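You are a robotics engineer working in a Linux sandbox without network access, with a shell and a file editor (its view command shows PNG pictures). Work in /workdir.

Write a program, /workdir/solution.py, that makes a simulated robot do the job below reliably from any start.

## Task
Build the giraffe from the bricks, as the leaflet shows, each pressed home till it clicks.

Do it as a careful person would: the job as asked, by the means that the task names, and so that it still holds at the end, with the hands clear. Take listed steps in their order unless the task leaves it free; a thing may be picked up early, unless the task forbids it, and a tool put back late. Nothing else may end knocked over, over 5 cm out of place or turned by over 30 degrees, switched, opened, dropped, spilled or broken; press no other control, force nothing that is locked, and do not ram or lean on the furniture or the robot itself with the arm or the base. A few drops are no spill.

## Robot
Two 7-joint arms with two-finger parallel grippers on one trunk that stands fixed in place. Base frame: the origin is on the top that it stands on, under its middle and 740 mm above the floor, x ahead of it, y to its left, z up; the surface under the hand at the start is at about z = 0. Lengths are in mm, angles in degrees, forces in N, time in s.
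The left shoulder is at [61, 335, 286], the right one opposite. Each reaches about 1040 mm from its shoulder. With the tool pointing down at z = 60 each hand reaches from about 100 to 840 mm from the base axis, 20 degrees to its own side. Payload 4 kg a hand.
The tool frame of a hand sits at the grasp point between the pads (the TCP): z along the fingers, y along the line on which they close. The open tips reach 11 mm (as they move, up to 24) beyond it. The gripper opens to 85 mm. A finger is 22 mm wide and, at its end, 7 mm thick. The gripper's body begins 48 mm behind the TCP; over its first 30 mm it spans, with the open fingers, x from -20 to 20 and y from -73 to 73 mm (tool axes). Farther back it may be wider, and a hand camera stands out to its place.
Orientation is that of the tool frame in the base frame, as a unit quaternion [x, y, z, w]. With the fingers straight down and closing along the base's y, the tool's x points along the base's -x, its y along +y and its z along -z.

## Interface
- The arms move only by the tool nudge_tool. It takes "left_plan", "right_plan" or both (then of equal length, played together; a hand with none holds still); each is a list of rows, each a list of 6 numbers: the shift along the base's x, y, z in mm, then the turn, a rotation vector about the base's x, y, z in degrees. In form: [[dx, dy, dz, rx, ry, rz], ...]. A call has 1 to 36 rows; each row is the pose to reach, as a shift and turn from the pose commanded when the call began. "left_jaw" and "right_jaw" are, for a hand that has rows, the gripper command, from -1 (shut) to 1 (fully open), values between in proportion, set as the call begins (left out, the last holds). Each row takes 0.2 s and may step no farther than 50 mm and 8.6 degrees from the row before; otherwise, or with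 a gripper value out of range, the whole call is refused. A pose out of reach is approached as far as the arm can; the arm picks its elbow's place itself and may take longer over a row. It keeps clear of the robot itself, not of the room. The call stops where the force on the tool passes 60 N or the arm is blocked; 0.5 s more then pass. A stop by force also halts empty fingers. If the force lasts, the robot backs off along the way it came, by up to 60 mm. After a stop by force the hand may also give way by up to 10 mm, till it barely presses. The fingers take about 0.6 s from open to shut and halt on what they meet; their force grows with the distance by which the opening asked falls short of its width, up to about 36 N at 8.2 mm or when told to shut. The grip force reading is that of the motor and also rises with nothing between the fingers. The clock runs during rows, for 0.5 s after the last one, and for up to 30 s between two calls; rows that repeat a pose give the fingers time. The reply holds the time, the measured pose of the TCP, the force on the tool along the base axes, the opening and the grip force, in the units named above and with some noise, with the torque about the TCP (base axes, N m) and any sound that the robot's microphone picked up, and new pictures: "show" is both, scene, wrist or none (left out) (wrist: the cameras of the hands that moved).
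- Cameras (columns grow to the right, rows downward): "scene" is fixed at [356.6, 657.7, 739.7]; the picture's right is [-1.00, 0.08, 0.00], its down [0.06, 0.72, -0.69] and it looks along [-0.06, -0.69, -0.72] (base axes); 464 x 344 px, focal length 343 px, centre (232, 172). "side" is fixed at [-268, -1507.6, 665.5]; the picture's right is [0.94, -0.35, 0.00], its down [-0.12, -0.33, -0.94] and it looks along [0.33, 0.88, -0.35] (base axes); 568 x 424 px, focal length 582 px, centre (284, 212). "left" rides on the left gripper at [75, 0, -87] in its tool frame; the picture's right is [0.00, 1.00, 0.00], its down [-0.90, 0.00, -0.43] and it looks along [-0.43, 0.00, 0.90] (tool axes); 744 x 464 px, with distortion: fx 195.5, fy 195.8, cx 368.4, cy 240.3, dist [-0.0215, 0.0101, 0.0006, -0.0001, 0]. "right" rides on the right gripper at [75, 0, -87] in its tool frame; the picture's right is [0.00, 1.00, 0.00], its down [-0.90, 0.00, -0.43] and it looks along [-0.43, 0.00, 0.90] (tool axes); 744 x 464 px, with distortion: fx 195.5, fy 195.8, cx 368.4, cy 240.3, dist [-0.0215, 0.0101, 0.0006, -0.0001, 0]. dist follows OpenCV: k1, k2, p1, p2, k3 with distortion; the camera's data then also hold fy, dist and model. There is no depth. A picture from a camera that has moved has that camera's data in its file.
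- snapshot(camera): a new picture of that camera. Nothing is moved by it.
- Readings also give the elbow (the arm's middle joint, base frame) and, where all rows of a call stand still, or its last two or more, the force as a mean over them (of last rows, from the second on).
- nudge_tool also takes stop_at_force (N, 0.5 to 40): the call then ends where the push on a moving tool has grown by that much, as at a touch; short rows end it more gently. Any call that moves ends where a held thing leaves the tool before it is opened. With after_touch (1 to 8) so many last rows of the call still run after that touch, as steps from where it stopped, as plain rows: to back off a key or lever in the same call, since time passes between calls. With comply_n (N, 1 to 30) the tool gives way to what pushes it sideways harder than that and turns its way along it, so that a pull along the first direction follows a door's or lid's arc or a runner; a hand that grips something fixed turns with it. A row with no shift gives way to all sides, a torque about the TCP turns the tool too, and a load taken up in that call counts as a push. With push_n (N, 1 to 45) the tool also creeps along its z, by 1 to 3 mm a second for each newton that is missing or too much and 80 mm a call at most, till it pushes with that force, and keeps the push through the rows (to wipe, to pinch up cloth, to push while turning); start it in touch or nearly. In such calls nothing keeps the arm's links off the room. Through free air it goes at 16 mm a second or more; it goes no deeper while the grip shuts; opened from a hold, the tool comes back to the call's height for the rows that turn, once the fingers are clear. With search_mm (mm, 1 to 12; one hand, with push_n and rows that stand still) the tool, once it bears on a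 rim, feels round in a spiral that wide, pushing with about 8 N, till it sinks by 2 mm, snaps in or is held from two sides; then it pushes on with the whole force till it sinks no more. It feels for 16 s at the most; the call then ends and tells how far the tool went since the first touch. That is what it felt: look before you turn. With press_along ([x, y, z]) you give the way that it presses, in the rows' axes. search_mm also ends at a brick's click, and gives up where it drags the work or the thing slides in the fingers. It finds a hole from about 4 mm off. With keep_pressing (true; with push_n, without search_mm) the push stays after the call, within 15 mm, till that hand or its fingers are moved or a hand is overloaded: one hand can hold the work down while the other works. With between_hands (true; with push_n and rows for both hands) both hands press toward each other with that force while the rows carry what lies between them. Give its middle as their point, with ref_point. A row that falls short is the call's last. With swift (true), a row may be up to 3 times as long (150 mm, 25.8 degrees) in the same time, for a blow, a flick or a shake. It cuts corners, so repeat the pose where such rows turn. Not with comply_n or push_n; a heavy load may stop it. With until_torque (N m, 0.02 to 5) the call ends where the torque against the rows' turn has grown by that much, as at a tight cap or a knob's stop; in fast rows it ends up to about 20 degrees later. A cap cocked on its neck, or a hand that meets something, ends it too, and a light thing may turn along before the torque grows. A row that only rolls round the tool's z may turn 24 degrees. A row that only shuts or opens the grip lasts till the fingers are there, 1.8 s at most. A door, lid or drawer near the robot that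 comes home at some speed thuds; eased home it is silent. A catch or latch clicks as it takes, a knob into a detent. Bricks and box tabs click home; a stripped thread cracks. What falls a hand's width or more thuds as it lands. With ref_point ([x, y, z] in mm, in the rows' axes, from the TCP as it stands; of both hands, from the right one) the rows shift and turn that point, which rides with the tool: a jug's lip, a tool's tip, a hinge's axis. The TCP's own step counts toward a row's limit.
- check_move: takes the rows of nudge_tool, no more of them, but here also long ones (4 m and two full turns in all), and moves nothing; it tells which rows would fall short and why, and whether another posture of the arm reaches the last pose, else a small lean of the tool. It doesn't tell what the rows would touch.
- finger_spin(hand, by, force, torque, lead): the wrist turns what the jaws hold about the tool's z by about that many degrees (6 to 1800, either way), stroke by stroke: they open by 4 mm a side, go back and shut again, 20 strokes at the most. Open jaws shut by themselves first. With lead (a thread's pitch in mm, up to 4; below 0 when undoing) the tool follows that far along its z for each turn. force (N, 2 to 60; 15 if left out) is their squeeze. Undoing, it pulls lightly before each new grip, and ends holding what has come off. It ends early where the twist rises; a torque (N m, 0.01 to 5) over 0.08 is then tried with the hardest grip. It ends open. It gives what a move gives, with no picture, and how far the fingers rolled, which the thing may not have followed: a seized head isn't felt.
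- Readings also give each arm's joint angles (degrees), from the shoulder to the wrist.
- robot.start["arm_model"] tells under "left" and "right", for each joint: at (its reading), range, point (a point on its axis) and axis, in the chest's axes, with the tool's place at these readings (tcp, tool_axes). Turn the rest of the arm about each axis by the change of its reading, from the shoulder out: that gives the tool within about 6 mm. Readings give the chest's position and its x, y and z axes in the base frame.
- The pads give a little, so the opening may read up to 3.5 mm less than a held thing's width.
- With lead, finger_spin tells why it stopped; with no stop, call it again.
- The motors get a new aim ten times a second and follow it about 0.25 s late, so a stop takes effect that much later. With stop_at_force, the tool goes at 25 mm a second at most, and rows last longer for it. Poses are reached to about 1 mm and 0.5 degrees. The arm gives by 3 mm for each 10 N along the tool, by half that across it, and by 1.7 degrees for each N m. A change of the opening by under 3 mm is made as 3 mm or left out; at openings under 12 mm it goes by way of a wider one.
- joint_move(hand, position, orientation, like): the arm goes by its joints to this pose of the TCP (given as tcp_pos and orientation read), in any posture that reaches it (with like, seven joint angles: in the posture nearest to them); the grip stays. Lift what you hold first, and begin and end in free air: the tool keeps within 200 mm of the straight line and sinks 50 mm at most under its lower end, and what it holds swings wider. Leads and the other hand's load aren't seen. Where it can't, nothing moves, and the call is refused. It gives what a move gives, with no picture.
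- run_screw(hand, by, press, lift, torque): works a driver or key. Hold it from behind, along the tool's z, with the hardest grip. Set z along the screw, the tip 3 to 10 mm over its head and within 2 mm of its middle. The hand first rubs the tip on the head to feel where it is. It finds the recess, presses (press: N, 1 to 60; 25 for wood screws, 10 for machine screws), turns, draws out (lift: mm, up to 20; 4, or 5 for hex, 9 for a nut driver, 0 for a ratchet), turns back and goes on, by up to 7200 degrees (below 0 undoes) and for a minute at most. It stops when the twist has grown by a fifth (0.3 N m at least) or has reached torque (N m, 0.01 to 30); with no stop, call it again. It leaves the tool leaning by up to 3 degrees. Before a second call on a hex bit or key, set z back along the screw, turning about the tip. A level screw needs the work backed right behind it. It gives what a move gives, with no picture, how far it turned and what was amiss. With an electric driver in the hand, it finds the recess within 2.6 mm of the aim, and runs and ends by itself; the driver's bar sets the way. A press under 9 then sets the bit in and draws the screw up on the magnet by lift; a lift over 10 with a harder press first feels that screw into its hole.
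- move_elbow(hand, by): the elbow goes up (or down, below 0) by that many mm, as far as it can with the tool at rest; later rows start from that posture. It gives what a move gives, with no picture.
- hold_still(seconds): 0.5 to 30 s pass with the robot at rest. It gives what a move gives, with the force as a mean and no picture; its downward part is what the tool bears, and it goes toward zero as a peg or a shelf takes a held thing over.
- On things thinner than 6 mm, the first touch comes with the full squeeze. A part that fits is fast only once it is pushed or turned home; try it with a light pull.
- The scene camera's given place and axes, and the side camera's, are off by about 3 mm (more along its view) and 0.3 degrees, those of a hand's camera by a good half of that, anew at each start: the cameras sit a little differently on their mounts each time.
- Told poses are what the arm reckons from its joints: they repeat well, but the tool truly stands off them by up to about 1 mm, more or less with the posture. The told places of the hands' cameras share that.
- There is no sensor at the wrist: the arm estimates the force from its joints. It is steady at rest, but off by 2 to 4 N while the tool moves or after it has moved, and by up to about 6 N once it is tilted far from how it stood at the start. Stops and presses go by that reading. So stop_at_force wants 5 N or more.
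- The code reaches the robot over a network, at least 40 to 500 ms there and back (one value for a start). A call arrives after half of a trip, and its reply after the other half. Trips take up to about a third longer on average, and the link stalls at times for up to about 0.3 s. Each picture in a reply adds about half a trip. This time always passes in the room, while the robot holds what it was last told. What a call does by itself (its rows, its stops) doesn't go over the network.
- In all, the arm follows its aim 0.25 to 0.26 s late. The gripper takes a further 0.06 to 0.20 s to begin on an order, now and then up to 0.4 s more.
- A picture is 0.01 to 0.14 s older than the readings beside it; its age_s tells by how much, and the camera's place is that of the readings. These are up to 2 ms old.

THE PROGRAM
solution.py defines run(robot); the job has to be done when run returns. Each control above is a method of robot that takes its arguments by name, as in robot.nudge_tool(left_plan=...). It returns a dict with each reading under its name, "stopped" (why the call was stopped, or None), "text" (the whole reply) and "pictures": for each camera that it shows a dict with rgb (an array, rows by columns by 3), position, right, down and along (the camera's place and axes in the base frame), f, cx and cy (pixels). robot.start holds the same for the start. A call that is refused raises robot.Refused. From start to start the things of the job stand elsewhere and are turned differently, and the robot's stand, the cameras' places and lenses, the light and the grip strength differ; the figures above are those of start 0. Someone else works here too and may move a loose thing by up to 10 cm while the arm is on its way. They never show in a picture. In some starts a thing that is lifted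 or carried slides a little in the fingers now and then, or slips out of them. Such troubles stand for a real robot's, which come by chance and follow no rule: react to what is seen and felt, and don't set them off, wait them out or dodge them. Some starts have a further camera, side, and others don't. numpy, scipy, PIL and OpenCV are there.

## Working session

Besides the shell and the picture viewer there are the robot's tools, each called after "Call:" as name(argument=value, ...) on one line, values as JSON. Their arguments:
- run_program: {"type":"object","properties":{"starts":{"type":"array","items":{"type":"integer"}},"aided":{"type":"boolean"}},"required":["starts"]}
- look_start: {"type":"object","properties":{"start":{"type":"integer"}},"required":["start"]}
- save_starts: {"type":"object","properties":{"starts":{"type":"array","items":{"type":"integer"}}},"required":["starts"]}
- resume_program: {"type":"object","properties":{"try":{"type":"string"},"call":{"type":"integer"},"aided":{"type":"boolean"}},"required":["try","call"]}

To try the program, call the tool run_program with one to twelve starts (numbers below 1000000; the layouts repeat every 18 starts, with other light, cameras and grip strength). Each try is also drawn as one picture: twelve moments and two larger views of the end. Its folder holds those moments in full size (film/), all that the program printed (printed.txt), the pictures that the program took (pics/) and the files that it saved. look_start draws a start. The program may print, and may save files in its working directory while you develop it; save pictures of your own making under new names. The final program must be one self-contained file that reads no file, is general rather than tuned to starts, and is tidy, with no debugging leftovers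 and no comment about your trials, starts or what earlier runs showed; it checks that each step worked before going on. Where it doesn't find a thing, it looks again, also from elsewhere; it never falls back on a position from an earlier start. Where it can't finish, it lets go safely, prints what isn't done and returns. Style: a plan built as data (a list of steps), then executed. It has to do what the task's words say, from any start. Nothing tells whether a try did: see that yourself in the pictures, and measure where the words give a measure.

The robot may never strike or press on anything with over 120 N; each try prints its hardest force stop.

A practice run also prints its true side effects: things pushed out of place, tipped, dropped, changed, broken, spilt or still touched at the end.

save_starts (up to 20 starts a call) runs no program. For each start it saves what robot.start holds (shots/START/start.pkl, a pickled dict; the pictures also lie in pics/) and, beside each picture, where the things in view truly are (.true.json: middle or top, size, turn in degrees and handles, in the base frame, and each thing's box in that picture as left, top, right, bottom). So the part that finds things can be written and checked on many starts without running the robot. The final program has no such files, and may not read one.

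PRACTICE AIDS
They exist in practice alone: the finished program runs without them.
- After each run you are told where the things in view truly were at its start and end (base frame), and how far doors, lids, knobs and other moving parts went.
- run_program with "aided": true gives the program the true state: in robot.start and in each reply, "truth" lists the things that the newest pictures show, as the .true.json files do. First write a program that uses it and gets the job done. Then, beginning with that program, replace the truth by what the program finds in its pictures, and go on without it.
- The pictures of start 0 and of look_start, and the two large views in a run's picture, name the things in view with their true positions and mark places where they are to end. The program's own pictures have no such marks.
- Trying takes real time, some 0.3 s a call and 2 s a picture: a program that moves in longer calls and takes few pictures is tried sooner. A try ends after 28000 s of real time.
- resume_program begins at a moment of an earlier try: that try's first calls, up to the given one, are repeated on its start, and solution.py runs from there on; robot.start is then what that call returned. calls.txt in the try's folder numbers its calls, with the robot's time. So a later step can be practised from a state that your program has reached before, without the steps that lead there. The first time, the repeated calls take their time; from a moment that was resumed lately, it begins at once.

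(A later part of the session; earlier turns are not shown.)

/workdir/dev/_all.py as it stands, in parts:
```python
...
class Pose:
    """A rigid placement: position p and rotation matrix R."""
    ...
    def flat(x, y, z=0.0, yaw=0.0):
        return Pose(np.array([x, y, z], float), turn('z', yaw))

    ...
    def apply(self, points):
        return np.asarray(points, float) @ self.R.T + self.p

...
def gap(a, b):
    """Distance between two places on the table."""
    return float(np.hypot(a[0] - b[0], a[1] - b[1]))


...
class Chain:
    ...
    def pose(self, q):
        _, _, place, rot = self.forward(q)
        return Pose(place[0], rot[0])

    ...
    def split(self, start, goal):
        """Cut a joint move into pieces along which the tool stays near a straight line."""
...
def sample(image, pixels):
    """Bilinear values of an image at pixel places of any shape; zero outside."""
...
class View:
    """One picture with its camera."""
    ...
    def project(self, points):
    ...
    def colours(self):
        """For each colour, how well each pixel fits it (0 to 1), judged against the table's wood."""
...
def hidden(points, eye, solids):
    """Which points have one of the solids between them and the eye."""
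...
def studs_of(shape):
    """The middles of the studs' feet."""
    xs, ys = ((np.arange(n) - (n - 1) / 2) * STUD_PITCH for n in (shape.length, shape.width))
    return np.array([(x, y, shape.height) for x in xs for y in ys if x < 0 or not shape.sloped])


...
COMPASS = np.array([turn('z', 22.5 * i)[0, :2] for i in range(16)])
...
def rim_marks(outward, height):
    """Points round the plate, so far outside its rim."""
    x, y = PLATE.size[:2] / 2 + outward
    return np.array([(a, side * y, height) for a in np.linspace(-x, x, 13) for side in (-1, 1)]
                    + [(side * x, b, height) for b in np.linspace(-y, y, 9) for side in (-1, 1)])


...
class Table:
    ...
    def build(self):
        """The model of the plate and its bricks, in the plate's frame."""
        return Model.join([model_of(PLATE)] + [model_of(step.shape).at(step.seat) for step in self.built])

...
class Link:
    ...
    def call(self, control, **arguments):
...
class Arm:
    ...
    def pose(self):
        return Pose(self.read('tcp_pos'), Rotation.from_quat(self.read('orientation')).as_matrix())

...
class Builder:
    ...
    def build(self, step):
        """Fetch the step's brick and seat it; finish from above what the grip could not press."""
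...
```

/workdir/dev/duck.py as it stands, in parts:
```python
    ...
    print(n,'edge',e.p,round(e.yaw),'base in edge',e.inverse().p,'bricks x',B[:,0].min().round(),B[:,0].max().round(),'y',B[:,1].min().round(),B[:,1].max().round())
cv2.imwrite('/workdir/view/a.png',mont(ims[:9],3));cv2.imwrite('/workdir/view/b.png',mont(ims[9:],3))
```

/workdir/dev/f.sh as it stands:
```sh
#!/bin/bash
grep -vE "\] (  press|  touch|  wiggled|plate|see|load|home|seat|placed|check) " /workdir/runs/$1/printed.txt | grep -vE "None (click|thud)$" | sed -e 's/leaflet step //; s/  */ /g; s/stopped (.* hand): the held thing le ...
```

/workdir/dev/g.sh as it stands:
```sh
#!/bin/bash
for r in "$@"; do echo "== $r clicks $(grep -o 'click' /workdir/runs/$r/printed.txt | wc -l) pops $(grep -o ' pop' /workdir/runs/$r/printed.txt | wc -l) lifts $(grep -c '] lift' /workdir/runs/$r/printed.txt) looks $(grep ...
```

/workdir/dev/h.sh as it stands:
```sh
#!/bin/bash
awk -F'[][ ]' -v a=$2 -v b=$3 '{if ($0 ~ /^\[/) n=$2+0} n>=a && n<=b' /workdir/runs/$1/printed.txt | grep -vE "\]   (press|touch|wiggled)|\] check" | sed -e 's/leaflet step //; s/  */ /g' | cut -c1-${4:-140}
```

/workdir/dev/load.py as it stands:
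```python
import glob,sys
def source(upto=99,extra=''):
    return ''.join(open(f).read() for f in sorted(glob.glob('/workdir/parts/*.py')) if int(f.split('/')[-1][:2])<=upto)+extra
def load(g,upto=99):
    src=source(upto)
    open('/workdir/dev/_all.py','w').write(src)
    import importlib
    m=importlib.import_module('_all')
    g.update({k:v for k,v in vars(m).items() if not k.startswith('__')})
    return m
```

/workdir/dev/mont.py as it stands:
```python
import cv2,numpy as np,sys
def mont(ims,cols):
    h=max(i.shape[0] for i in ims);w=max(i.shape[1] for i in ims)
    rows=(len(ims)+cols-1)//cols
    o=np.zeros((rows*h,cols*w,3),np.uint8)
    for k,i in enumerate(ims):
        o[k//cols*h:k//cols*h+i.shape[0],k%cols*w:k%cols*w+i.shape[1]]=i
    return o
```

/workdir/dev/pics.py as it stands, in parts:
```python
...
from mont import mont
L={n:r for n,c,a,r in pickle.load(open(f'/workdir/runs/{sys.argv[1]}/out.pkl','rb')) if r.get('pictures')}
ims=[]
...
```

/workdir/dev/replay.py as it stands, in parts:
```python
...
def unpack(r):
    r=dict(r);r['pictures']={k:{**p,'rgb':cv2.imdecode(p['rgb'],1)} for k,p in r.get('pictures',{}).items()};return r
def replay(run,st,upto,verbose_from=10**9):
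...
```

```bash
cd /workdir; dev/g.sh 023_start{47,49,50,56,57,71}; dev/h.sh 023_start71 0 140 150 | grep -v "] see"
```

```text
== 023_start47 clicks 15 pops 0 lifts 1 looks 3
[20 53] last look True 0.72 0.73
[41 94] last look True 0.73 0.73
[62 129] last look True 0.75 0.74
[83 161] last look True 0.75 0.74
[104 196] last look True 0.72 0.75
[128 236] last look True 0.78 0.77
[149 276] last look True 0.74 0.74
[195 355] last look True 0.69 0.71
[217 390] last look True 0.70 0.70
[238 432] last look True 0.71 0.72
[262 472] last look True 0.72 0.72
[296 531] last look True 0.70 0.67
[320 573] last look True 0.74 0.70
[344 613] last look True 0.70 0.68
[366 649] last look True 0.72 0.71
The giraffe is built.
== 023_start49 clicks 15 pops 0 lifts 6 looks 3
[20 65] last look True 0.67 0.60
[65 158] last look True 0.70 0.67
[97 224] last look True 0.69 0.68
[117 262] last look True 0.65 0.64
[137 302] last look True 0.67 0.65
[158 343] last look True 0.71 0.68
[192 420] last look True 0.69 0.64
[233 501] last look True 0.66 0.64
[257 550] last look True 0.77 0.74
[281 602] last look True 0.71 0.69
[303 642] last look True 0.69 0.62
[327 693] last look True 0.66 0.63
[351 746] last look True 0.65 0.62
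[372 792] last look True 0.62 0.63
[397 852] last look True 0.66 0.56
The giraffe is built.
== 023_start50 clicks 15 pops 0 lifts 2 looks 9
[15 47] last look True 0.68 0.68
[38 96] transfer 2, brown 2x2 brick left [120.68 408.78 15. ] tool z [ 0.08 -0.64 -0.77] to [ 300. -224.92 0. ] [-0. -0.83 -0.56]
[61 169] last look True 0.73 0.72
[83 212] last look True 0.72 0.69
2, lime 2x2 brick: the seat is out of reach in this grip
[106 262] last look True 0.77 0.72
[127 309] last look True 0.75 0.75
[149 350] last look True 0.72 0.72
[174 402] last look True 0.77 0.73
[195 444] last look True 0.74 0.72
[235 521] last look True 0.70 0.69
[267 591] last look True 0.75 0.70
[300 659] last look True 0.70 0.70
[324 707] last look True 0.70 0.63
[349 755] last look True 0.75 0.76
[366 789] transfer 8, orange 2x2 brick left [103.61 420.07 0.01] tool z [-0.11 -0.63 -0.77] to [ 140. -180. 0.] [ 0.64 -0. -0.77]
[374 814] last look True 0.76 0.73
[377 821] refused it found no way there; nothing moved {'position': array([379.4, 491. , 442.6]), 'like': array([ 5.1, 12.1, -13.6, 98.1, 55.3, 103.5,
[393 861] last look True 0.73 0.70
[416 901] last look True 0.68 0.65
[441 947] last look True 0.78 0.72
The giraffe is built.
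== 023_start56 clicks 15 pops 0 lifts 1 looks 10
[20 62] last look True 0.64 0.61
[41 97] last look True 0.60 0.55
[68 152] last look True 0.44 0.72
[72 160] !! joint_move SLIP
2, lime 2x2 brick: SLIP
[78 172] transfer 2, lime 2x2 brick left [238.77 62.4 10.72] tool z [-0.17 0.03 -0.98] to [300. 260. 0.] [-0.12 -0.12 -0.98]
[86 205] last look True 0.78 0.74
[106 238] last look True 0.72 0.69
[133 298] last look True 0.71 0.68
[154 332] last look True 0.72 0.65
[176 369] last look True 0.73 0.73
[200 414] last look True 0.70 0.67
[240 487] last look True 0.67 0.65
[264 528] last look True 0.75 0.70
[285 563] last look True 0.69 0.65
[307 604] last look True 0.68 0.64
6, orange 2x2 brick: the left hand fell short
6, orange 2x2 brick: the left hand fell short
[324 637] last look True 0.67 0.63
[346 674] last look True 0.66 0.60
[370 722] last look True 0.62 0.62
[391 766] last look True 0.63 0.61
[416 815] last look True 0.60 0.58
[421 827] !! joint_move SLIP
10, brown sloped brick: SLIP
[429 841] transfer 10, brown sloped brick left [362.83 218.57 15.23] tool z [-0. 0.64 -0.77] to [ 380. -104.92 0. ] [-0. -0.83 -0.56]
[438 859] last look False 0.45 0.63
[442 868] refused it found no way there; nothing moved {'position': array([380. , -51.2, 80.5]), 'like': array([ 21.6, 48.1, 0.6, 126.3, 72.6, -54.5, 
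[450 887] transfer 10, brown sloped brick left [385.55 -76.13 15.11] tool z [ 0.17 0.62 -0.77] to [ 380. -104.92 0. ] [-0. -0.83 -0.56]
[458 910] last look False 0.31 0.47
[469 939] transfer 10, brown sloped brick left [384.25 -93.24 15.07] tool z [ 0.17 0.62 -0.77] to [ 380. -104.92 0. ] [-0. -0.83 -0.56]
[475 963] last look False 0.35 0.53
[479 972] !! joint_move SLIP
10, brown sloped brick: SLIP
[493 1001] transfer 10, brown sloped brick right [ 609. -303.47 15.21] tool z [ 0. 0. -1.] to [380. -84.38 15.26] [-0. -0. -1.]
[498 1015] transfer 10, brown sloped brick right [ 606.63 -303.34 23.59] tool z [ 0.04 0.17 -0.98] to [ 391.05 -111.05 15.26] [-0.56 0.56 -0.62]
[501 1019] transfer 10, brown sloped brick right [ 606.85 -304.26 15.11] tool z [-0.04 -0.17 -0.98] to [380. -84.38 15.26] [-0. -0.17 -0.98]
[507 1036] last look True 0.58 0.58
[519 1055] transfer 10, brown sloped brick right [381.01 -84.34 15.04] tool z [ 0. 0.64 -0.77] to [376.52 -96.52 0. ] [-0.59 0.59 -0.56]
[525 1067] last look False 0.50 0.74
[528 1072] refused it found no way there; nothing moved {'position': array([ 414.4, -134.4, 80.5]), 'like': array([ 1.9, 57.6, 0.9, 87.3, -37.8, 82.9,
[542 1105] last look True 0.72 0.69
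The giraffe is built.
== 023_start57 clicks 16 pops 1 lifts 1 looks 1
[12 40] last look True 0.68 0.66
[34 79] last look True 0.59 0.64
[55 114] last look True 0.66 0.69
[75 146] last look True 0.67 0.64
[96 182] last look True 0.69 0.70
[112 209] transfer 3, lime sloped brick left [ 132.31 -269.31 -0.06] tool z [-0.24 -0.24 -0.94] to [103.48 143.48 0. ] [-0.24 0.24 -0.94]
[120 232] last look True 0.79 0.77
[139 267] last look True 0.71 0.68
[160 308] last look True 0.67 0.67
[201 380] last look True 0.67 0.59
[224 417] last look True 0.73 0.64
[245 451] last look True 0.66 0.64
[269 493] last look True 0.75 0.75
[293 536] last look True 0.67 0.65
[317 579] last look True 0.65 0.59
[340 618] last look True 0.72 0.68
[350 639] !! nudge_tool None pop
[364 660] last look True 0.75 0.76
The giraffe is built.
== 023_start71 clicks 15 pops 0 lifts 3 looks 11
[20 60] last look True 0.33 0.56
[41 98] last look True 0.61 0.59
2, brown 2x2 brick: the hand does not get over the seat
[66 134] last look True 0.63 0.63
[102 204] last look True 0.66 0.65
[119 234] transfer 3, yellow 2x2 brick left [722.46 108.08 -0.14] tool z [ 0.05 0.17 -0.98] to [540. 215.08 0. ] [ 0. 0.17 -0.98]
[127 283] last look True 0.68 0.64
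3, yellow 2x2 brick: no arm can get at the brick
[149 353] last look True 0.70 0.70
[170 389] last look True 0.73 0.66
[191 422] last look True 0.77 0.71
[219 472] last look True 0.75 0.72
[263 548] last look True 0.71 0.70
[287 590] last look True 0.74 0.71
[318 650] last look True 0.62 0.61
[342 696] last look True 0.66 0.69
[364 732] last look True 0.63 0.62
[368 740] !! joint_move SLIP
7, yellow 2x2 brick: SLIP
[379 764] last look True 0.72 0.66
[401 804] last look True 0.65 0.69
[435 863] last look True 0.60 0.54
[454 898] transfer 10, brown sloped brick left [489.21 85.64 32.57] tool z [ 0.01 0.06 -1. ] to [364.38 -60. 15.26] [ 0.4 0. -0.92]
[465 924] last look True 0.71 0.70
The giraffe is built.
[0 0] edge 224 80.58
[0 0] plate [384.7 94. -2.65] [ 0.46 -1.1 173.59] 108.89 0.32 [0.32 0.32 0.32 0.32 0.23 0.19 0.22 0.14]
[0 0] plate [384.4 93.77 -8.86] [ 0.99 -1.09 173.6 ] 72.53 0.40 [0.4 0.36 0.36 0.26]
[0 0] look_at [180. -20. 12.] 300 right
[4 17] plate [382.84 92.89 -7.92] [ 0.68 -0.52 174.03] 78.68 0.46 [0.46 0.43 0.42 0.43]
[4 17] look_at [700. 60. 12.] 300 left
[9 30] plate [397.24 90.16 6.08] [ -1.86 -0.46 173.62] 102.09 0.36 [0.36 0.33 0.31 0.32 0.33 0.26 0.2 0.25 0.19]
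[9 30] look_at [100. 500. 12.] 300 left
[12 42] transfer 2, brown 2x2 brick right [500.23 -68.34 0.09] tool z [ 0. -0. -1.] to None [ 0. -0. -1.]
[20 60] last look True 0.33 0.56
[25 67] plate [400.13 93.81 -3.75] [ 0.35 1. 173.72] 73.53 0.69 [0.69 0.68]
[25 67] load [-0.37 0.27 30.83] 0.59 free [ 0.7 -0.06 -0.85] [-0.13 -0.3 0.14] 0.59 1.00
[25 67] home [ 1.54 3.68 40.69] [-0.11 -0.12 -0.03] tips [7.38 7.38] 0.02 dz -0.95 0.00
[25 67] seat 48 0.55
[28 70] plate [400.67 93.66 0.12] [ 0.43 0.76 173.71] 60.99 0.79 [0.79 0.76]
[28 70] load [-0.07 0.37 29.83] 0.61 free [-0.22 -0.06 0.14] [-0.09 0.26 0. ] 0.61 1.00
[28 70] home [ 1.39 -0.16 12.74] [-0.11 -0.12 -0.13] tips [6.38 6.38] 0.01 dz 0.05 0.12
[32 80] !! nudge_tool None click
[36 84] plate [401.2 93.62 -0.08] [ 0.49 0.58 173.69] 71.90 0.65 [0.65 0.6 ]
[36 84] placed [0.06 0.18 0.28] 0.60 brown
[36 84] transfer 2, brown 2x2 brick right [590.2 -47.42 0.06] tool z [ 0. -0. -1.] to None [-0. -0. -1.]
[41 98] last look True 0.61 0.59
[46 105] plate [384.56 94.43 -0.62] [ -0.19 -0.35 173.76] 85.07 0.48 [0.48 0.48 0.48 0.36 0.26 0.42 0.29]
[46 105] load [ 0.48 0.37 30.43] 0.59 free [ 0.02 0.09 -0.16] [ 0.14 0.43 -0.35] 0.59 1.01
[46 105] home [-1.98 17.03 60.97] [-0.23 -0.26 -0.09] tips [6.98 6.98] 0.02 dz 0.03 0.00
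[47 105] plate [384.66 94.58 0.09] [ -0.12 -0.18 173.72] 85.61 0.54 [0.54]
[47 105] load [ 0.48 0.68 30.52] 0.60 free [ 0.19 0.15 -0.58] [ 0.2 1.41 -0.19] 0.62 1.02
[47 105] home [-1.81 17.25 60.87] [-0.23 -0.26 -0.04] tips [7.08 7.08] 0.04 dz -0.07 0.00
[48 105] plate [384.59 94.53 -0.05] [ -0.1 0.1 173.66] 85.13 0.53 [0.53]
[48 105] load [ 0.39 0.68 30.56] 0.61 free [ 0.08 0.1 -0.21] [ 0.25 0.38 -0.32] 0.61 0.99
[48 105] home [-1.78 17.3 60.83] [-0.23 -0.26 0.01] tips [7.11 7.11] 0.04 dz -0.10 0.00
[49 105] plate [384.66 94.52 0.1 ] [ -0.1 -0.03 173.66] 85.45 0.53 [0.53]
[49 105] load [ 0.4 0.69 30.6 ] 0.59 free [ 0.04 0.08 -0.17] [ 0.27 0.45 -0.36] 0.59 0.98
[49 105] home [-1.8 17.25 60.8 ] [-0.23 -0.26 0.02] tips [7.15 7.15] 0.04 dz -0.14 0.00
2, brown 2x2 brick: the hand does not get over the seat
[52 112] load [ 0.06 0.26 31.03] 0.64 free [ 0.2 -0.06 -0.2 ] [ 0.23 -0.41 -0.27] 0.63 0.99
[57 118] look_at [384.66 94.52 39.2 ] 210 right
[59 121] plate [384.77 94.91 -0.81] [ 1.11 1.76 173.63] 100.86 0.37 [0.37 0.34 0.29 0.34]
[61 127] plate [384.94 94.8 -1.23] [ -0.81 -0.37 173.93] 94.12 0.40 [0.4 0.37 0.37 0.38]
[61 127] transfer 2, brown 2x2 brick right [260.21 260.24 -0.13] tool z [ 0. -0. -1.] to None [-0. -0. -1.]
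[66 134] last look True 0.63 0.63
[71 141] plate [384.86 94.32 0.33] [ 0.01 -0.5 173.74] 85.42 0.52 [0.52]
[71 141] load [ 0.65 0.71 29.49] 0.58 free [-0.01 -0.02 0.07] [ 0.1 -0.15 0.1 ] 0.58 1.00
[71 141] home [-1.13 0.72 61.91] [ 0.25 -0.07 0.35] tips [6.04 6.04] 0.04 dz 0.24 0.00
[71 141] seat 88 0.41
[74 144] plate [384.77 94.93 0.89] [ -0.11 0.23 173.78] 83.83 0.67 [0.67]
[74 144] load [ 1.03 0.47 29. ] 0.57 free [-0.32 -0.09 0.56] [-0.05 -0.09 0.01] 0.54 0.99
[74 144] home [ 0.31 0.43 11.41] [ 0.17 -0.15 -0.11] tips [5.55 5.55] 0.03 dz 0.72 0.89
[78 154] !! nudge_tool None click
[82 158] plate [384.09 95.27 0.35] [ 0.22 -0.53 173.64] 93.75 0.51 [0.51]
[82 158] placed [-0.1 -0.41 0.75] 0.60 brown
[82 158] look_at [260. 500. 12.] 280 left
[87 168] look_at [100. 180. 12.] 280 left
[89 174] plate [381.67 95. -3.23] [ -0.45 0.32 173.86] 92.32 0.28 [0.28 0.25 0.25 0.25]
[89 174] look_at [700. 260. 12.] 280 left
[92 181] plate [384.52 94.95 -2.73] [ 0.16 0.1 173.57] 96.64 0.46 [0.46 0.43 0.43 0.36]
[92 181] look_at [620. -60. 12.] 280 left
[94 186] plate [386.51 93.73 -4.31] [ -0.15 -1.2 173.27] 64.23 0.36 [0.36 0.33 0.32 0.3 ]
[94 186] transfer 2, lime 2x2 brick right [ 840.35 -155.31 0.02] tool z [ 0.24 0.13 -0.96] to None [-0.27 0.03 -0.96]
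[102 204] last look True 0.66 0.65
[108 216] plate [386.15 95.75 -0.75] [ 0.34 -0.26 173.8 ] 53.66 0.49 [0.49 0.29 0.15 0.46]
[108 216] load [-2.48 0.55 32.01] 0.71 free [-0.14 -0.12 0.24] [-0.1 0.28 0.23] 0.71 1.00
[108 216] home [-0.55 0.4 61.38] [-0.3 0.1 -0.78] tips [ 5.88 11.95] 0.00 dz 0.42 0.00
[108 216] seat 38 1.00
[111 219] plate hidden 41.62 0.62 [386.09 95.5 1.24]
[111 219] load [-2.36 0.11 31.5 ] 0.74 free [-0.13 -0.11 0.6 ] [-0.2 -0.06 0.11] 0.74 1.00
[111 219] home [ 0.2 -0.07 11.94] [-0.14 -0.01 -0.04] tips [ 5.36 11.43] -0.00 dz 0.94 1.24
[115 230] !! nudge_tool None click
[119 234] plate [386.79 96.51 0.1 ] [ 0.83 -0.09 173.75] 59.71 0.46 [0.46 0.43 0.44 0.44]
[119 234] placed [ 0.21 -0.09 1.91] 0.63 lime
[119 234] transfer 3, yellow 2x2 brick left [722.46 108.08 -0.14] tool z [ 0.05 0.17 -0.98] to [540. 215.08 0. ] [ 0. 0.17 -0.98]
[127 283] last look True 0.68 0.64
[132 291] load [-1.28 -1.37 28.02] 0.69 free [ 0.33 0.05 -0.83] [ 0.05 -1.66 -0.11] 0.72 1.01
[137 298] look_at [219.26 -18.59 11.83] 200 left
3, yellow 2x2 brick: no arm can get at the brick
[140 331] look_at [386.79 96.51 39.2 ] 210 left
```

```bash
cd /workdir/dev; cat > ov.py <<'E'
"""python ov.py RUN x,y,yaw call[:box] ... overlays the plate rim"""
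from replay import *
from mont import mont
import sys
L={n:r for n,c,a,r in pickle.load(open(f'/workdir/runs/{sys.argv[1]}/out.pkl','rb')) if r.get('pictures')}
x,y,yaw=map(float,sys.argv[2].split(','));P=M.Pose.flat(x,y,0,yaw);ims=[]
for a in sys.argv[3:]:
    n,_,box=a.partition(':');n=int(n)
    for k,p in unpack(L[n])['pictures'].items():
        if k not in('left','right'): continue
        v=M.View(p);im=np.ascontiguousarray(p['rgb'][...,::-1])
        x0,y0,x1,y1=map(int,(box or '172,40,572,400').split(','));s=500/(x1-x0)
        im=cv2.resize(im[y0:y1,x0:x1],None,fx=s,fy=s,interpolation=cv2.INTER_CUBIC)
        for q in v.project(P.apply(M.rim_marks(0,6.4))): cv2.circle(im,tuple(np.int32((q+.5-[x0,y0])*s)),1,(0,0,255),-1)
        cv2.putText(im,f'{n} {k}',(4,16),0,0.6,(255,255,255),2);ims.append(im)
cv2.imwrite('/workdir/view/a.png',mont(ims,3))
E
OMP_NUM_THREADS=1 python ov.py 023_start71 384.5,95,173.7 4 9 25 28 36 46
```

```text
(no output)
```

View /workdir/view/a.png

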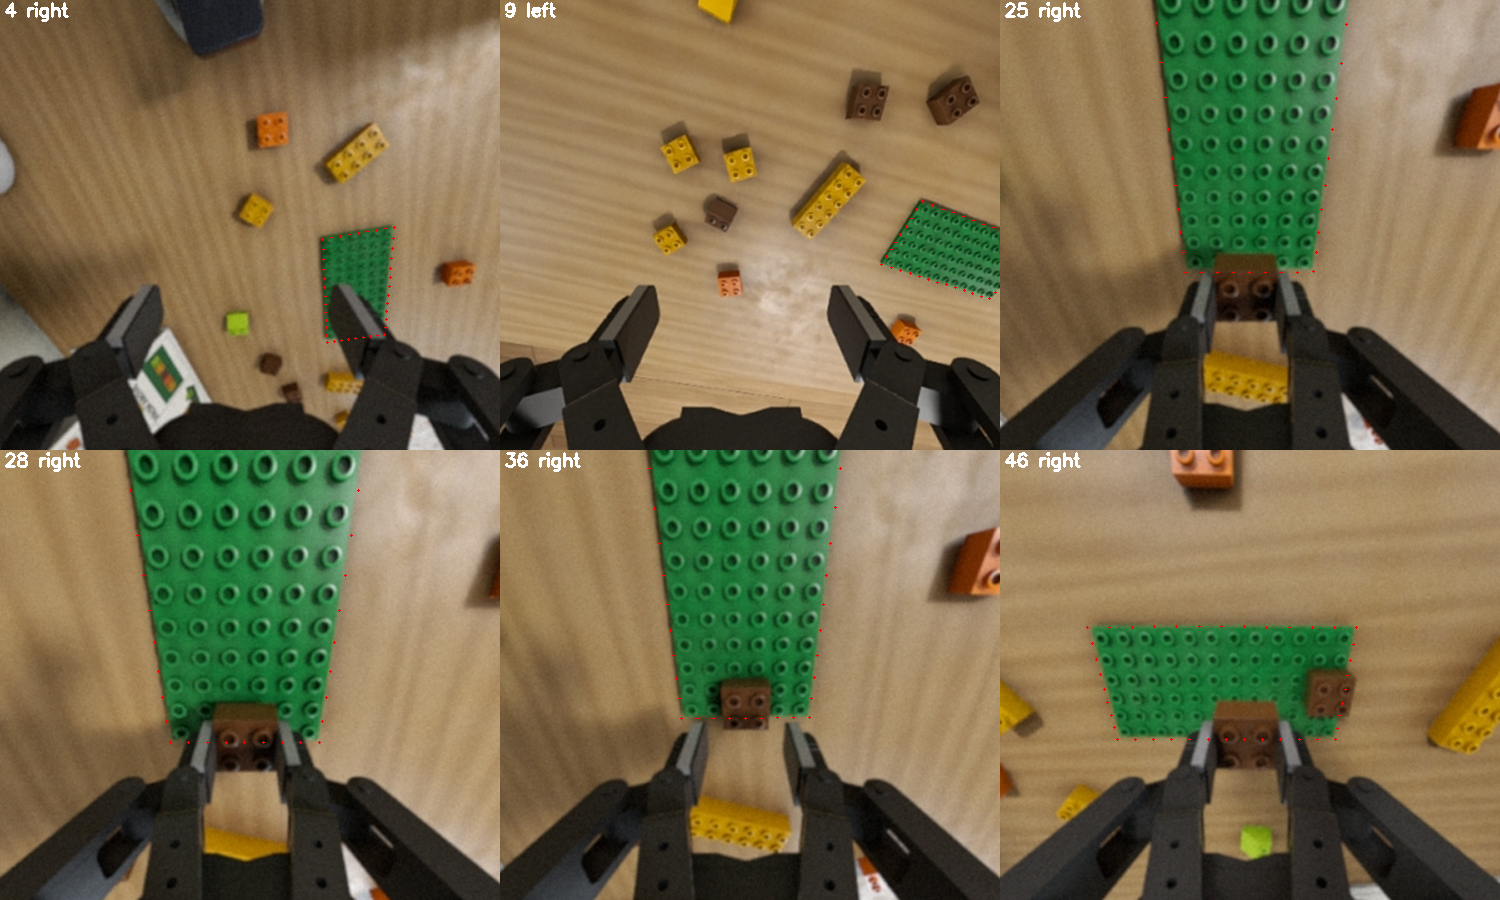

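```bash
cd /workdir/dev; cat > alias.py <<'E'
from replay import *
import sys
def cover(view,pose,others):
    pts=pose.apply((M.studs_of(M.PLATE)[:,None]+4*np.c_[M.COMPASS[2::4],np.zeros(4)]).reshape(-1,3))
    pts=pts[~M.hidden(pts,view.pose.p,others)]
    return M.sample(view.colours['green']-view.colours['wood'],view.project(pts)).sum()/4
f0=M.fit_plate
def f1(view,build,guess,others):
    p=f0(view,build,guess,others)
    if p:
        c=cover(view,p,others);r=[c-cover(view,p@M.Pose.flat(*16*w),others) for w in M.COMPASS[::4]]
        print('A',sys.argv[2],len(build.solids),'%.0f'%np.linalg.norm(view.pose.p-p.p),'%.1f'%(M.gap(p.p,guess.p) if guess else 99),'%.1f'%min(r),np.round(r,1),p.p.round(1))
    return p
M.fit_plate=f1
replay(int(sys.argv[1]),int(sys.argv[2]),10**6)
E
export OMP_NUM_THREADS=1; (for s in 71 47 49; do python alias.py 23 $s; done > /tmp/a1.txt 2>&1 & for s in 50 56 57; do python alias.py 23 $s; done > /tmp/a2.txt 2>&1; wait); cat /tmp/a1.txt /tmp/a2.txt | grep -c ^A; cat /tmp/a1.txt /tmp/a2.txt | grep ^A | sort -k6 -n | head -40; grep diverged /tmp/a?.txt
```

```text
Still running in the background as job /tmp/bash_jobs.1000/e8f1fca581ee (pid 8546).
```

```bash
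cd /workdir; dev/h.sh 023_start71 0 150 150 | grep -E "see .*\[ ?7[0-9][0-9]|transfer|last look|Trouble|brick:"; echo; dev/h.sh 023_start71 435 470 150 | grep -vE "load|home"
```

```text
[0 0] see yellow sloped brick [ 752.93 -103.44 0.07] 73.77 [-0. 0. 1.] 0.29 inf
[9 30] see brown sloped brick [721.44 106.75 -0.09] -106.73 [0. 0. 1.] 0.47 327.56
[9 30] see yellow sloped brick [ 759.51 -101.87 -0.1 ] 78.77 [-0. 0. 1.] 0.77 inf
[9 30] see yellow 2x2 brick [778.77 46.06 -0.08] 36.18 [0. 0. 1.] 0.50 322.21
[9 30] see yellow 2x2 brick [709.26 42.75 -0.14] 27.50 [-0. -0. 1.] 0.56 314.39
[9 30] see yellow 2x2 brick [782.69 154.96 0.04] 41.34 [-0. -0. 1.] 0.44 352.28
[12 42] transfer 2, brown 2x2 brick right [500.23 -68.34 0.09] tool z [ 0. -0. -1.] to None [ 0. -0. -1.]
[20 60] last look True 0.33 0.56
[36 84] transfer 2, brown 2x2 brick right [590.2 -47.42 0.06] tool z [ 0. -0. -1.] to None [-0. -0. -1.]
[39 90] see brown sloped brick [722.7 109.1 0.05] -107.11 [-0. 0. 1.] 0.77 inf
[39 90] see yellow 2x2 brick [709.67 42.45 -0.1 ] 26.74 [-0. 0. 1.] 0.73 219.68
[41 98] last look True 0.61 0.59
2, brown 2x2 brick: the hand does not get over the seat
[61 127] transfer 2, brown 2x2 brick right [260.21 260.24 -0.13] tool z [ 0. -0. -1.] to None [-0. -0. -1.]
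[66 134] last look True 0.63 0.63
[92 181] see brown sloped brick [722.46 108.08 -0.14] -106.73 [-0. -0. 1.] 0.73 311.62
[94 186] see yellow sloped brick [ 760.34 -102.05 0.07] 78.47 [ 0. -0. 1.] 0.72 324.14
[94 186] transfer 2, lime 2x2 brick right [ 840.35 -155.31 0.02] tool z [ 0.24 0.13 -0.96] to None [-0.27 0.03 -0.96]
[102 204] last look True 0.66 0.65
[119 234] transfer 3, yellow 2x2 brick left [722.46 108.08 -0.14] tool z [ 0.05 0.17 -0.98] to [540. 215.08 0. ] [ 0. 0.17 -0.98]
[125 279] see yellow 2x2 brick [781.44 155.78 -0.08] 41.27 [-0. -0. 1.] 0.75 186.96
[125 279] see brown sloped brick [720.18 108.43 -0.05] -107.44 [0. 0. 1.] 0.64 188.37
[127 283] last look True 0.68 0.64
3, yellow 2x2 brick: no arm can get at the brick
[144 344] transfer 3, yellow 2x2 brick left [218.68 -17.35 0.08] tool z [ 0.1 -0.1 -0.99] to None [ 0.14 -0.02 -0.99]
[149 353] last look True 0.70 0.70

[435 863] last look True 0.60 0.54
[441 874] plate [385.99 96.74 2.09] [ -0.12 0.18 174.78] 74.95 0.34 [0.34 0.3 0.3 0.31]
[441 874] seat 48 0.48
[444 879] plate [385.84 96.79 -0.05] [ 0.2 0.19 174.83] 71.70 0.35 [0.35 0.32 0.29 0.32]
[450 894] !! nudge_tool None click
[454 898] plate [386.25 97.1 -1.38] [ -0.02 0.47 175.08] 82.59 0.38 [0.38 0.35 0.35 0.35]
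[454 898] placed [ 0.4 -0.08 -1.17] 0.57 yellow
[454 898] transfer 10, brown sloped brick left [489.21 85.64 32.57] tool z [ 0.01 0.06 -1. ] to [364.38 -60. 15.26] [ 0.4 0. -0.92]
[460 912] plate [386.87 97.98 1.01] [ -0.13 -0.1 175.02] 58.46 0.60 [0.6]
[460 912] see brown sloped brick [482.26 87.44 35.49] 78.56 [ 0.18 -0.08 -0.98] 0.37 171.72
[460 912] transfer 10, brown sloped brick left [539.86 215.24 -0.14] tool z [-0. -0. -1.] to None [-0. 0. -1.]
[463 922] see brown sloped brick [539.36 215.26 -0.02] -89.82 [-0. 0. 1.] 0.70 187.93
[465 924] last look True 0.71 0.70
```

```bash
cat /tmp/bash_jobs.1000/e8f1fca581ee/stdout; cat /tmp/a1.txt /tmp/a2.txt | grep ^A | awk '$5>5' | sort -k6 -n | head -20
```

```text
358
A 71 78 171 0.5 -2.2 [-2.2 20.8  7.  21.7] [401.2  93.6  -0.1]
A 71 73 169 4.7 -1.2 [-1.2 20.5  4.9 21.2] [400.1  93.8  -3.8]
A 49 83 137 0.3 0.0 [ 0.  19.4  0.  19.5] [258.7 -27.4   0. ]
A 49 98 155 0.3 0.0 [ 0.  20.8  0.5 21. ] [259.6 -28.5  -0. ]
A 49 98 155 1.0 0.0 [ 0.  20.9  0.7 21.1] [260.4 -28.    0.3]
A 50 73 138 0.2 0.0 [ 0.  19.5  0.  17.9] [187.3 -31.3  -0.1]
A 50 88 158 0.3 0.0 [ 0.7 21.2  0.  19.3] [182.3 -29.2   0.5]
A 50 98 158 0.1 -0.0 [-0.  18.9  0.5 17.7] [179.7 -29.1   0. ]
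A 56 98 156 0.3 0.0 [ 0.  21.4  1.2 19.1] [230.6  -4.1   0.3]
A 57 88 152 0.2 0.0 [ 1.1 21.4  0.  21.7] [251.9  45.1  -0.1]
A 71 73 140 0.6 0.0 [ 0.  18.2  0.2 20.2] [400.7  93.7   0.1]
A 71 98 156 0.5 0.0 [ 0.  20.1  0.5 20.6] [386.7  98.7  -0.1]
A 71 98 156 0.5 0.0 [ 0.  20.2  0.5 20.6] [386.6  98.2  -0.2]
A 50 83 193 0.6 0.5 [0.5 5.4 4.6 4.8] [183.7 -30.1   0.4]
A 50 73 168 5.5 1.0 [ 1.  23.   5.7 21.2] [187.3 -31.5  -0.3]
A 50 78 169 0.3 1.4 [ 1.4 22.   7.  19.8] [187.1 -31.3   0. ]
A 56 114 270 0.5 1.4 [2.  1.4 6.  7. ] [231.   -8.   -0.6]
A 50 88 188 0.4 1.7 [ 1.7 23.3  4.4 21.3] [182.6 -29.3   0.1]
A 57 119 190 0.2 2.0 [ 2.  23.9  4.  24. ] [254.2  46.8  -0.2]
A 49 83 185 2.7 2.3 [ 4.7 23.6  2.3 24. ] [258.7 -27.7  -0.6]
A 57 88 182 0.2 2.4 [ 2.4 24.   5.  24. ] [252.   45.3  -0.5]
A 71 114 232 1.2 2.4 [ 2.4 10.   6.  11.8] [387.3  97.7  -0.4]
A 49 88 186 2.0 3.0 [ 8.7 23.1  3.  23.5] [259.6 -29.1  -0.1]
A 49 88 201 0.4 3.1 [ 9.2 23.7  3.1 22.9] [260.  -29.    0.5]
A 50 93 188 1.2 3.1 [ 3.1 23.6  6.9 21.6] [181.4 -28.4   0.1]
A 57 93 182 1.2 3.1 [ 3.1 24.   7.5 24. ] [252.5  46.2  -0.1]
A 47 83 278 0.1 3.2 [ 3.2 19.8  6.  18.2] [210.6  47.3  -0.1]
A 49 98 205 0.3 3.2 [ 3.2 23.7  5.  24. ] [259.8 -28.8   0.3]
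A 71 83 428 2.3 3.2 [ 3.2 13.8  8.1 17. ] [386.5  93.7  -4.3]
A 71 88 274 1.3 3.3 [ 3.3 22.7  5.3 15.8] [386.1  97.1   0.1]
A 71 98 205 0.3 3.5 [ 3.5 23.8  5.2 24. ] [386.3  98.4   0.1]
A 56 83 199 0.1 3.6 [5.1 6.5 6.  3.6] [229.2  -5.7   0.5]
A 56 98 205 1.0 3.6 [ 3.6 23.8  6.  23.4] [230.9  -4.1  -0.3]
A 50 98 207 1.8 3.7 [ 3.7 21.8  7.2 20.7] [179.8 -29.2  -0.1]
A 50 83 233 0.6 3.8 [3.8 7.2 6.  7.2] [183.7 -30.4   0.1]
A 71 127 255 2.2 3.8 [ 3.8 19.8  6.  19.4] [386.8  98.8   0.2]
A 71 142 283 0.2 3.8 [ 3.8 20.4  6.  20.7] [385.8  96.8  -0. ]
A 71 142 310 1.0 3.8 [ 3.8 21.8  6.  21.9] [386.   96.7   2.1]
A 71 151 327 0.1 3.8 [ 3.8 23.2  6.2 22.9] [386.8  98.    0.3]
A 71 101 231 0.4 3.9 [ 3.9 13.7  6.  13.8] [386.6  98.    0. ]
A 50 73 168 5.5 1.0 [ 1.  23.   5.7 21.2] [187.3 -31.5  -0.3]
A 71 73 445 14.7 5.1 [ 5.1 22.2 12.  24. ] [397.2  90.2   6.1]
A 49 73 436 99.0 6.0 [ 6.  21.1  6.  21.5] [260.7 -23.    1. ]
A 49 73 487 5.3 6.0 [ 6.  16.4  6.  18.8] [257.3 -27.    0. ]
A 50 73 577 99.0 6.0 [ 6.  10.1  6.  13. ] [183.4 -27.3  -1.6]
A 50 73 549 7.3 6.7 [ 6.7 12.9 12.  24. ] [182.6 -34.3  -3.9]
A 56 73 448 99.0 8.8 [12.  24.   8.8 17.2] [237.6  -3.1  -5.8]
A 71 78 205 16.7 9.0 [ 9.  18.  10.8 15.5] [384.6  94.4  -0.6]
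A 71 73 465 99.0 10.8 [12.  19.  10.8 23.5] [384.7  94.   -2.6]
A 49 73 341 5.1 11.7 [11.7 23.9 12.  23.7] [260.8 -23.3  -2.6]
A 47 73 328 99.0 12.0 [12. 24. 12. 24.] [213.2  47.6  -0.8]
A 57 73 439 99.0 12.0 [12.  23.3 12.  23.9] [253.1  42.    0.6]
```

```bash
cd /workdir; dev/h.sh 023_start56 300 330 150 | grep -vE "\] see "; sed -n '300,325p' runs/023_start56/calls.txt | cut -c1-220; echo; dev/h.sh 023_start50 30 112 150 | grep -vE "\] (load|home|seat|placed)" | grep -vE "see (yellow|lime)"
```

```text
[301 590] plate [232.15 -5.39 -0.14] [-0.14 -0.34 81.49] 90.16 0.42 [0.42 0.39 0.39 0.28]
[301 590] placed [-0.18 -0.08 1.15] 0.64 yellow
[301 590] transfer 6, orange 2x2 brick left [ 118.6 -226.84 -0.14] tool z [-0. 0. -1.] to None [-0. 0. -1.]
[307 604] last look True 0.68 0.64
6, orange 2x2 brick: the left hand fell short
6, orange 2x2 brick: the left hand fell short
[309 606] look_at [232.15 -5.39 96.8 ] 210 left
[311 608] plate [230.94 -9.45 -0.29] [-0.39 0.37 81.51] 92.96 0.49 [0.49]
[313 612] plate [231.4 -8.33 1.1 ] [-0.06 -0.23 81.27] 73.09 0.45 [0.45 0.42 0.42 0.34]
[313 612] transfer 6, orange 2x2 brick right [85. 58.69 0.06] tool z [ 0.05 -0.27 -0.96] to None [-0.04 -0.27 -0.96]
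[319 628] transfer 6, orange 2x2 brick right [84.25 59.05 0.01] tool z [-0.27 -0.05 -0.96] to None [-0.27 0.04 -0.96]
[324 637] last look True 0.67 0.63
[330 646] plate [232.04 -7.36 -0.11] [-0.4 -0.05 81.26] 72.06 0.55 [0.55]
[330 646] load [ 1.62 -0.77 33.68] 0.62 free [ 0.34 0.01 -0.19] [ 0.08 -0.39 0.02] 0.63 1.02
[330 646] home [ 1.78 1.39 40.38] [ 0.08 -0.03 -0.05] tips [13.31 7.25] -0.05 dz -0.52 0.00
[330 646] seat 96 0.53
300 590.1 s nudge_tool
301 590.2 s snapshot
302 597.0 s joint_move
303 600.9 s joint_move
304 602.3 s nudge_tool
305 602.4 s snapshot
306 604.0 s nudge_tool
307 604.1 s snapshot
308 605.1 s nudge_tool
309 605.9 s nudge_tool
310 608.3 s joint_move
311 608.5 s snapshot
312 612.4 s joint_move
313 612.5 s snapshot
314 618.3 s joint_move
315 620.1 s joint_move
316 623.6 s joint_move
317 627.1 s joint_move
318 628.5 s nudge_tool
319 628.6 s snapshot
320 633.7 s joint_move
321 634.9 s nudge_tool
322 635.0 s snapshot
323 636.6 s nudge_tool
324 636.7 s snapshot
325 638.8 s nudge_tool

[31 76] plate [187.05 -31.32 0.03] [ 0.04 -0.19 166.31] 74.97 0.78 [0.78]
[31 76] look_at [ 461.13 -713.05 11.71] 200 right
[35 86] see brown sloped brick [ 409.62 -754.75 15.98] 57.03 [ 1. -0. 0.] 0.21 220.64
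[35 86] look_at [234.55 254.28 11.63] 200 right
[38 96] see orange 2x2 brick [197.45 176.3 0.1 ] 75.48 [-0. 0. 1.] 0.80 228.74
[38 96] see brown sloped brick [120.68 408.78 15. ] -83.03 [-0.67 0. -0.74] 0.49 inf
[38 96] see brown sloped brick [238.36 250.98 -0.1 ] -175.58 [ 0. -0. 1.] 0.63 216.89
[38 96] transfer 2, brown 2x2 brick left [120.68 408.78 15. ] tool z [ 0.08 -0.64 -0.77] to [ 300. -224.92 0. ] [-0. -0.83 -0.56]
[45 119] see orange 2x2 brick [105.51 419.47 -0.01] 80.32 [-0. -0. 1.] 0.64 inf
[45 119] look_at [ 403.16 -764.57 15.98] 200 right
[51 141] look_at [393.96 360.57 11.67] 200 left
[56 154] see brown 2x2 brick [394.52 358.47 -0.02] 11.87 [-0. 0. 1.] 0.58 214.72
[56 154] transfer 2, brown 2x2 brick left [394.52 358.47 -0.02] tool z [ 0. -0. -1.] to None [-0. -0. -1.]
[59 164] see brown 2x2 brick [394.22 359.27 -0.07] 11.60 [-0. 0. 1.] 0.72 187.76
[61 169] last look True 0.73 0.72
[66 179] plate [184.66 -30.03 -2.37] [ -0.2 -0.02 166.22] 85.86 0.65 [0.65]
[69 183] plate [184.51 -30.12 0.23] [ -0.08 -0.02 166.13] 85.36 0.75 [0.75]
[73 195] !! nudge_tool None click
[77 200] plate [184.3 -30.29 0.02] [ -0.22 -0.11 166.33] 95.73 0.65 [0.65]
[77 200] transfer 2, lime 2x2 brick left [473.16 281.21 -0. ] tool z [ 0.12 0.07 -0.99] to None [-0.14 0.03 -0.99]
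[83 212] last look True 0.72 0.69
[89 229] plate [183.7 -30.43 0.1 ] [ -0.05 -0.27 166.21] 55.70 0.65 [0.65]
2, lime 2x2 brick: the seat is out of reach in this grip
[92 235] plate [184.09 -29.68 0.45] [ 0.08 -0.18 166.24] 65.13 0.85 [0.85]
[92 235] see orange 2x2 brick [ 176.9 -148.72 -0.04] 25.61 [ 0. -0. 1.] 0.78 209.02
[97 242] plate [183.85 -29.82 0.18] [ 0.14 -0.2 166.24] 64.94 0.85 [0.85]
[97 242] look_at [183.85 -29.82 39.2 ] 210 left
[99 247] plate [183.84 -29.65 -0.66] [ -0.42 -0.42 166.25] 102.22 0.60 [0.6]
[101 254] plate [183.55 -29.97 -0.62] [ -0.2 -0.01 166.17] 97.13 0.59 [0.59]
[101 254] transfer 2, lime 2x2 brick left [ 299.56 -219.61 0.07] tool z [-0. -0.14 -0.99] to None [-0.14 0.03 -0.99]
[106 262] last look True 0.77 0.72
[111 274] plate [183.4 -30.59 -0.09] [ -0.07 -0.21 165.91] 56.44 0.63 [0.63]
```

```bash
cd /workdir/dev; python - <<'E'
import pickle,numpy as np
np.set_printoptions(precision=1,suppress=True,linewidth=200)
for n,c,a,r in pickle.load(open('/workdir/runs/023_start56/out.pkl','rb')):
    if 303<=n<=310 and c!='snapshot':
        print(n,c,{k:(np.array(v)[-1] if 'plan' in k else np.round(v,1) if not isinstance(v,str) else v) for k,v in a.items()})
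        if 'refused' in r: print(r);continue
        print('   ',r['left_tcp_pos'],r['left_joint angles'],r['left_wrist_force'],r['right_joint angles'],r['stopped']); print('   ',[l for l in r['text'].split('\n') if not l.startswith(('left_','right_','chest','time'))])
E
```

```text
303 joint_move {'hand': 'left', 'position': array([ 118.6, -226.8,   84.8]), 'like': array([ 83.8,  46.3,  -0. ,  79.2,   0. ,  54.6, -83.2]), 'orientation': array([ 1., -0.,  0.,  0.])}
    [118.4, -226.6, 84.7] [84.2, 46.1, 0.6, 79.5, -0.5, 54.3, -82.7] [0.5, 0.7, 2.4] [5.9, -12.2, 0.4, 42.4, 1.9, 49.7, 19.2] None
    []
304 nudge_tool {'left_plan': array([ 0., -0.,  0.,  0.,  0.,  0.]), 'left_jaw': np.float64(0.1)}
    [118.3, -226.8, 84.6] [84.2, 46.1, 0.6, 79.5, -0.5, 54.3, -82.7] [0.4, 0.7, 2.3] [5.9, -12.2, 0.4, 42.4, 1.9, 49.7, 19.2] None
    ["left joints allow a turn about the tool's z of: [0.0, -110.0]"]
306 nudge_tool {'left_plan': array([ -0.3,  -2.7, -22. ,  -0. ,   0. ,  -0.2])}
    [118.3, -229.1, 62.7] [84.2, 48.2, 0.6, 79.8, -0.6, 51.9, -82.7] [-0.7, -1.1, 2.0] [5.9, -12.2, 0.4, 42.4, 1.9, 49.7, 19.2] None
    ["left joints allow a turn about the tool's z of: [0.0, -110.0]"]
308 nudge_tool {'stop_at_force': np.int64(12), 'left_plan': array([  0.,   0., -33.,   0.,  -0.,   0.])}
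    [118.3, -229.2, 62.9] [84.2, 48.2, 0.6, 79.8, -0.6, 51.9, -82.7] [-0.8, -1.0, 1.9] [5.9, -12.2, 0.4, 42.4, 1.9, 49.7, 19.2] None
    ["left hand out of reach, approached as far as the arm can: row 1 (row 1: the arm would meet the robot's body; short by 7.0 mm and 0.0 degrees)", "left joints allow a turn about the tool's z of: [0.0, -110.0]"]
309 nudge_tool {'left_plan': array([-0. , -0.3, 21.9,  0.1, -0. , -0.2])}
    [118.3, -229.1, 62.8] [84.2, 48.2, 0.6, 79.8, -0.6, 51.9, -82.7] [-0.8, -1.1, 2.0] [5.9, -12.2, 0.4, 42.4, 1.9, 49.7, 19.2] None
    ["left hand out of reach, approached as far as the arm can: row 1 (row 1: the arm would meet the robot's body; short by 11.0 mm and 0.0 degrees)", "left joints allow a turn about the tool's z of: [0.0, -110.0]"]
310 joint_move {'hand': 'left', 'position': array([194.7, -17.3, 219.8]), 'like': array([ 68.6,  14.4,   0. , 107.1,  -0. ,  58.6, -86.2]), 'orientation': array([ 1. ,  0.2, -0. ,  0. ])}
    [194.4, -17.0, 219.7] [69.1, 14.2, 0.4, 107.4, 0.1, 58.3, -86.3] [-1.0, -0.5, 0.0] [5.9, -12.2, 0.4, 42.4, 1.9, 49.7, 19.2] None
    []
```

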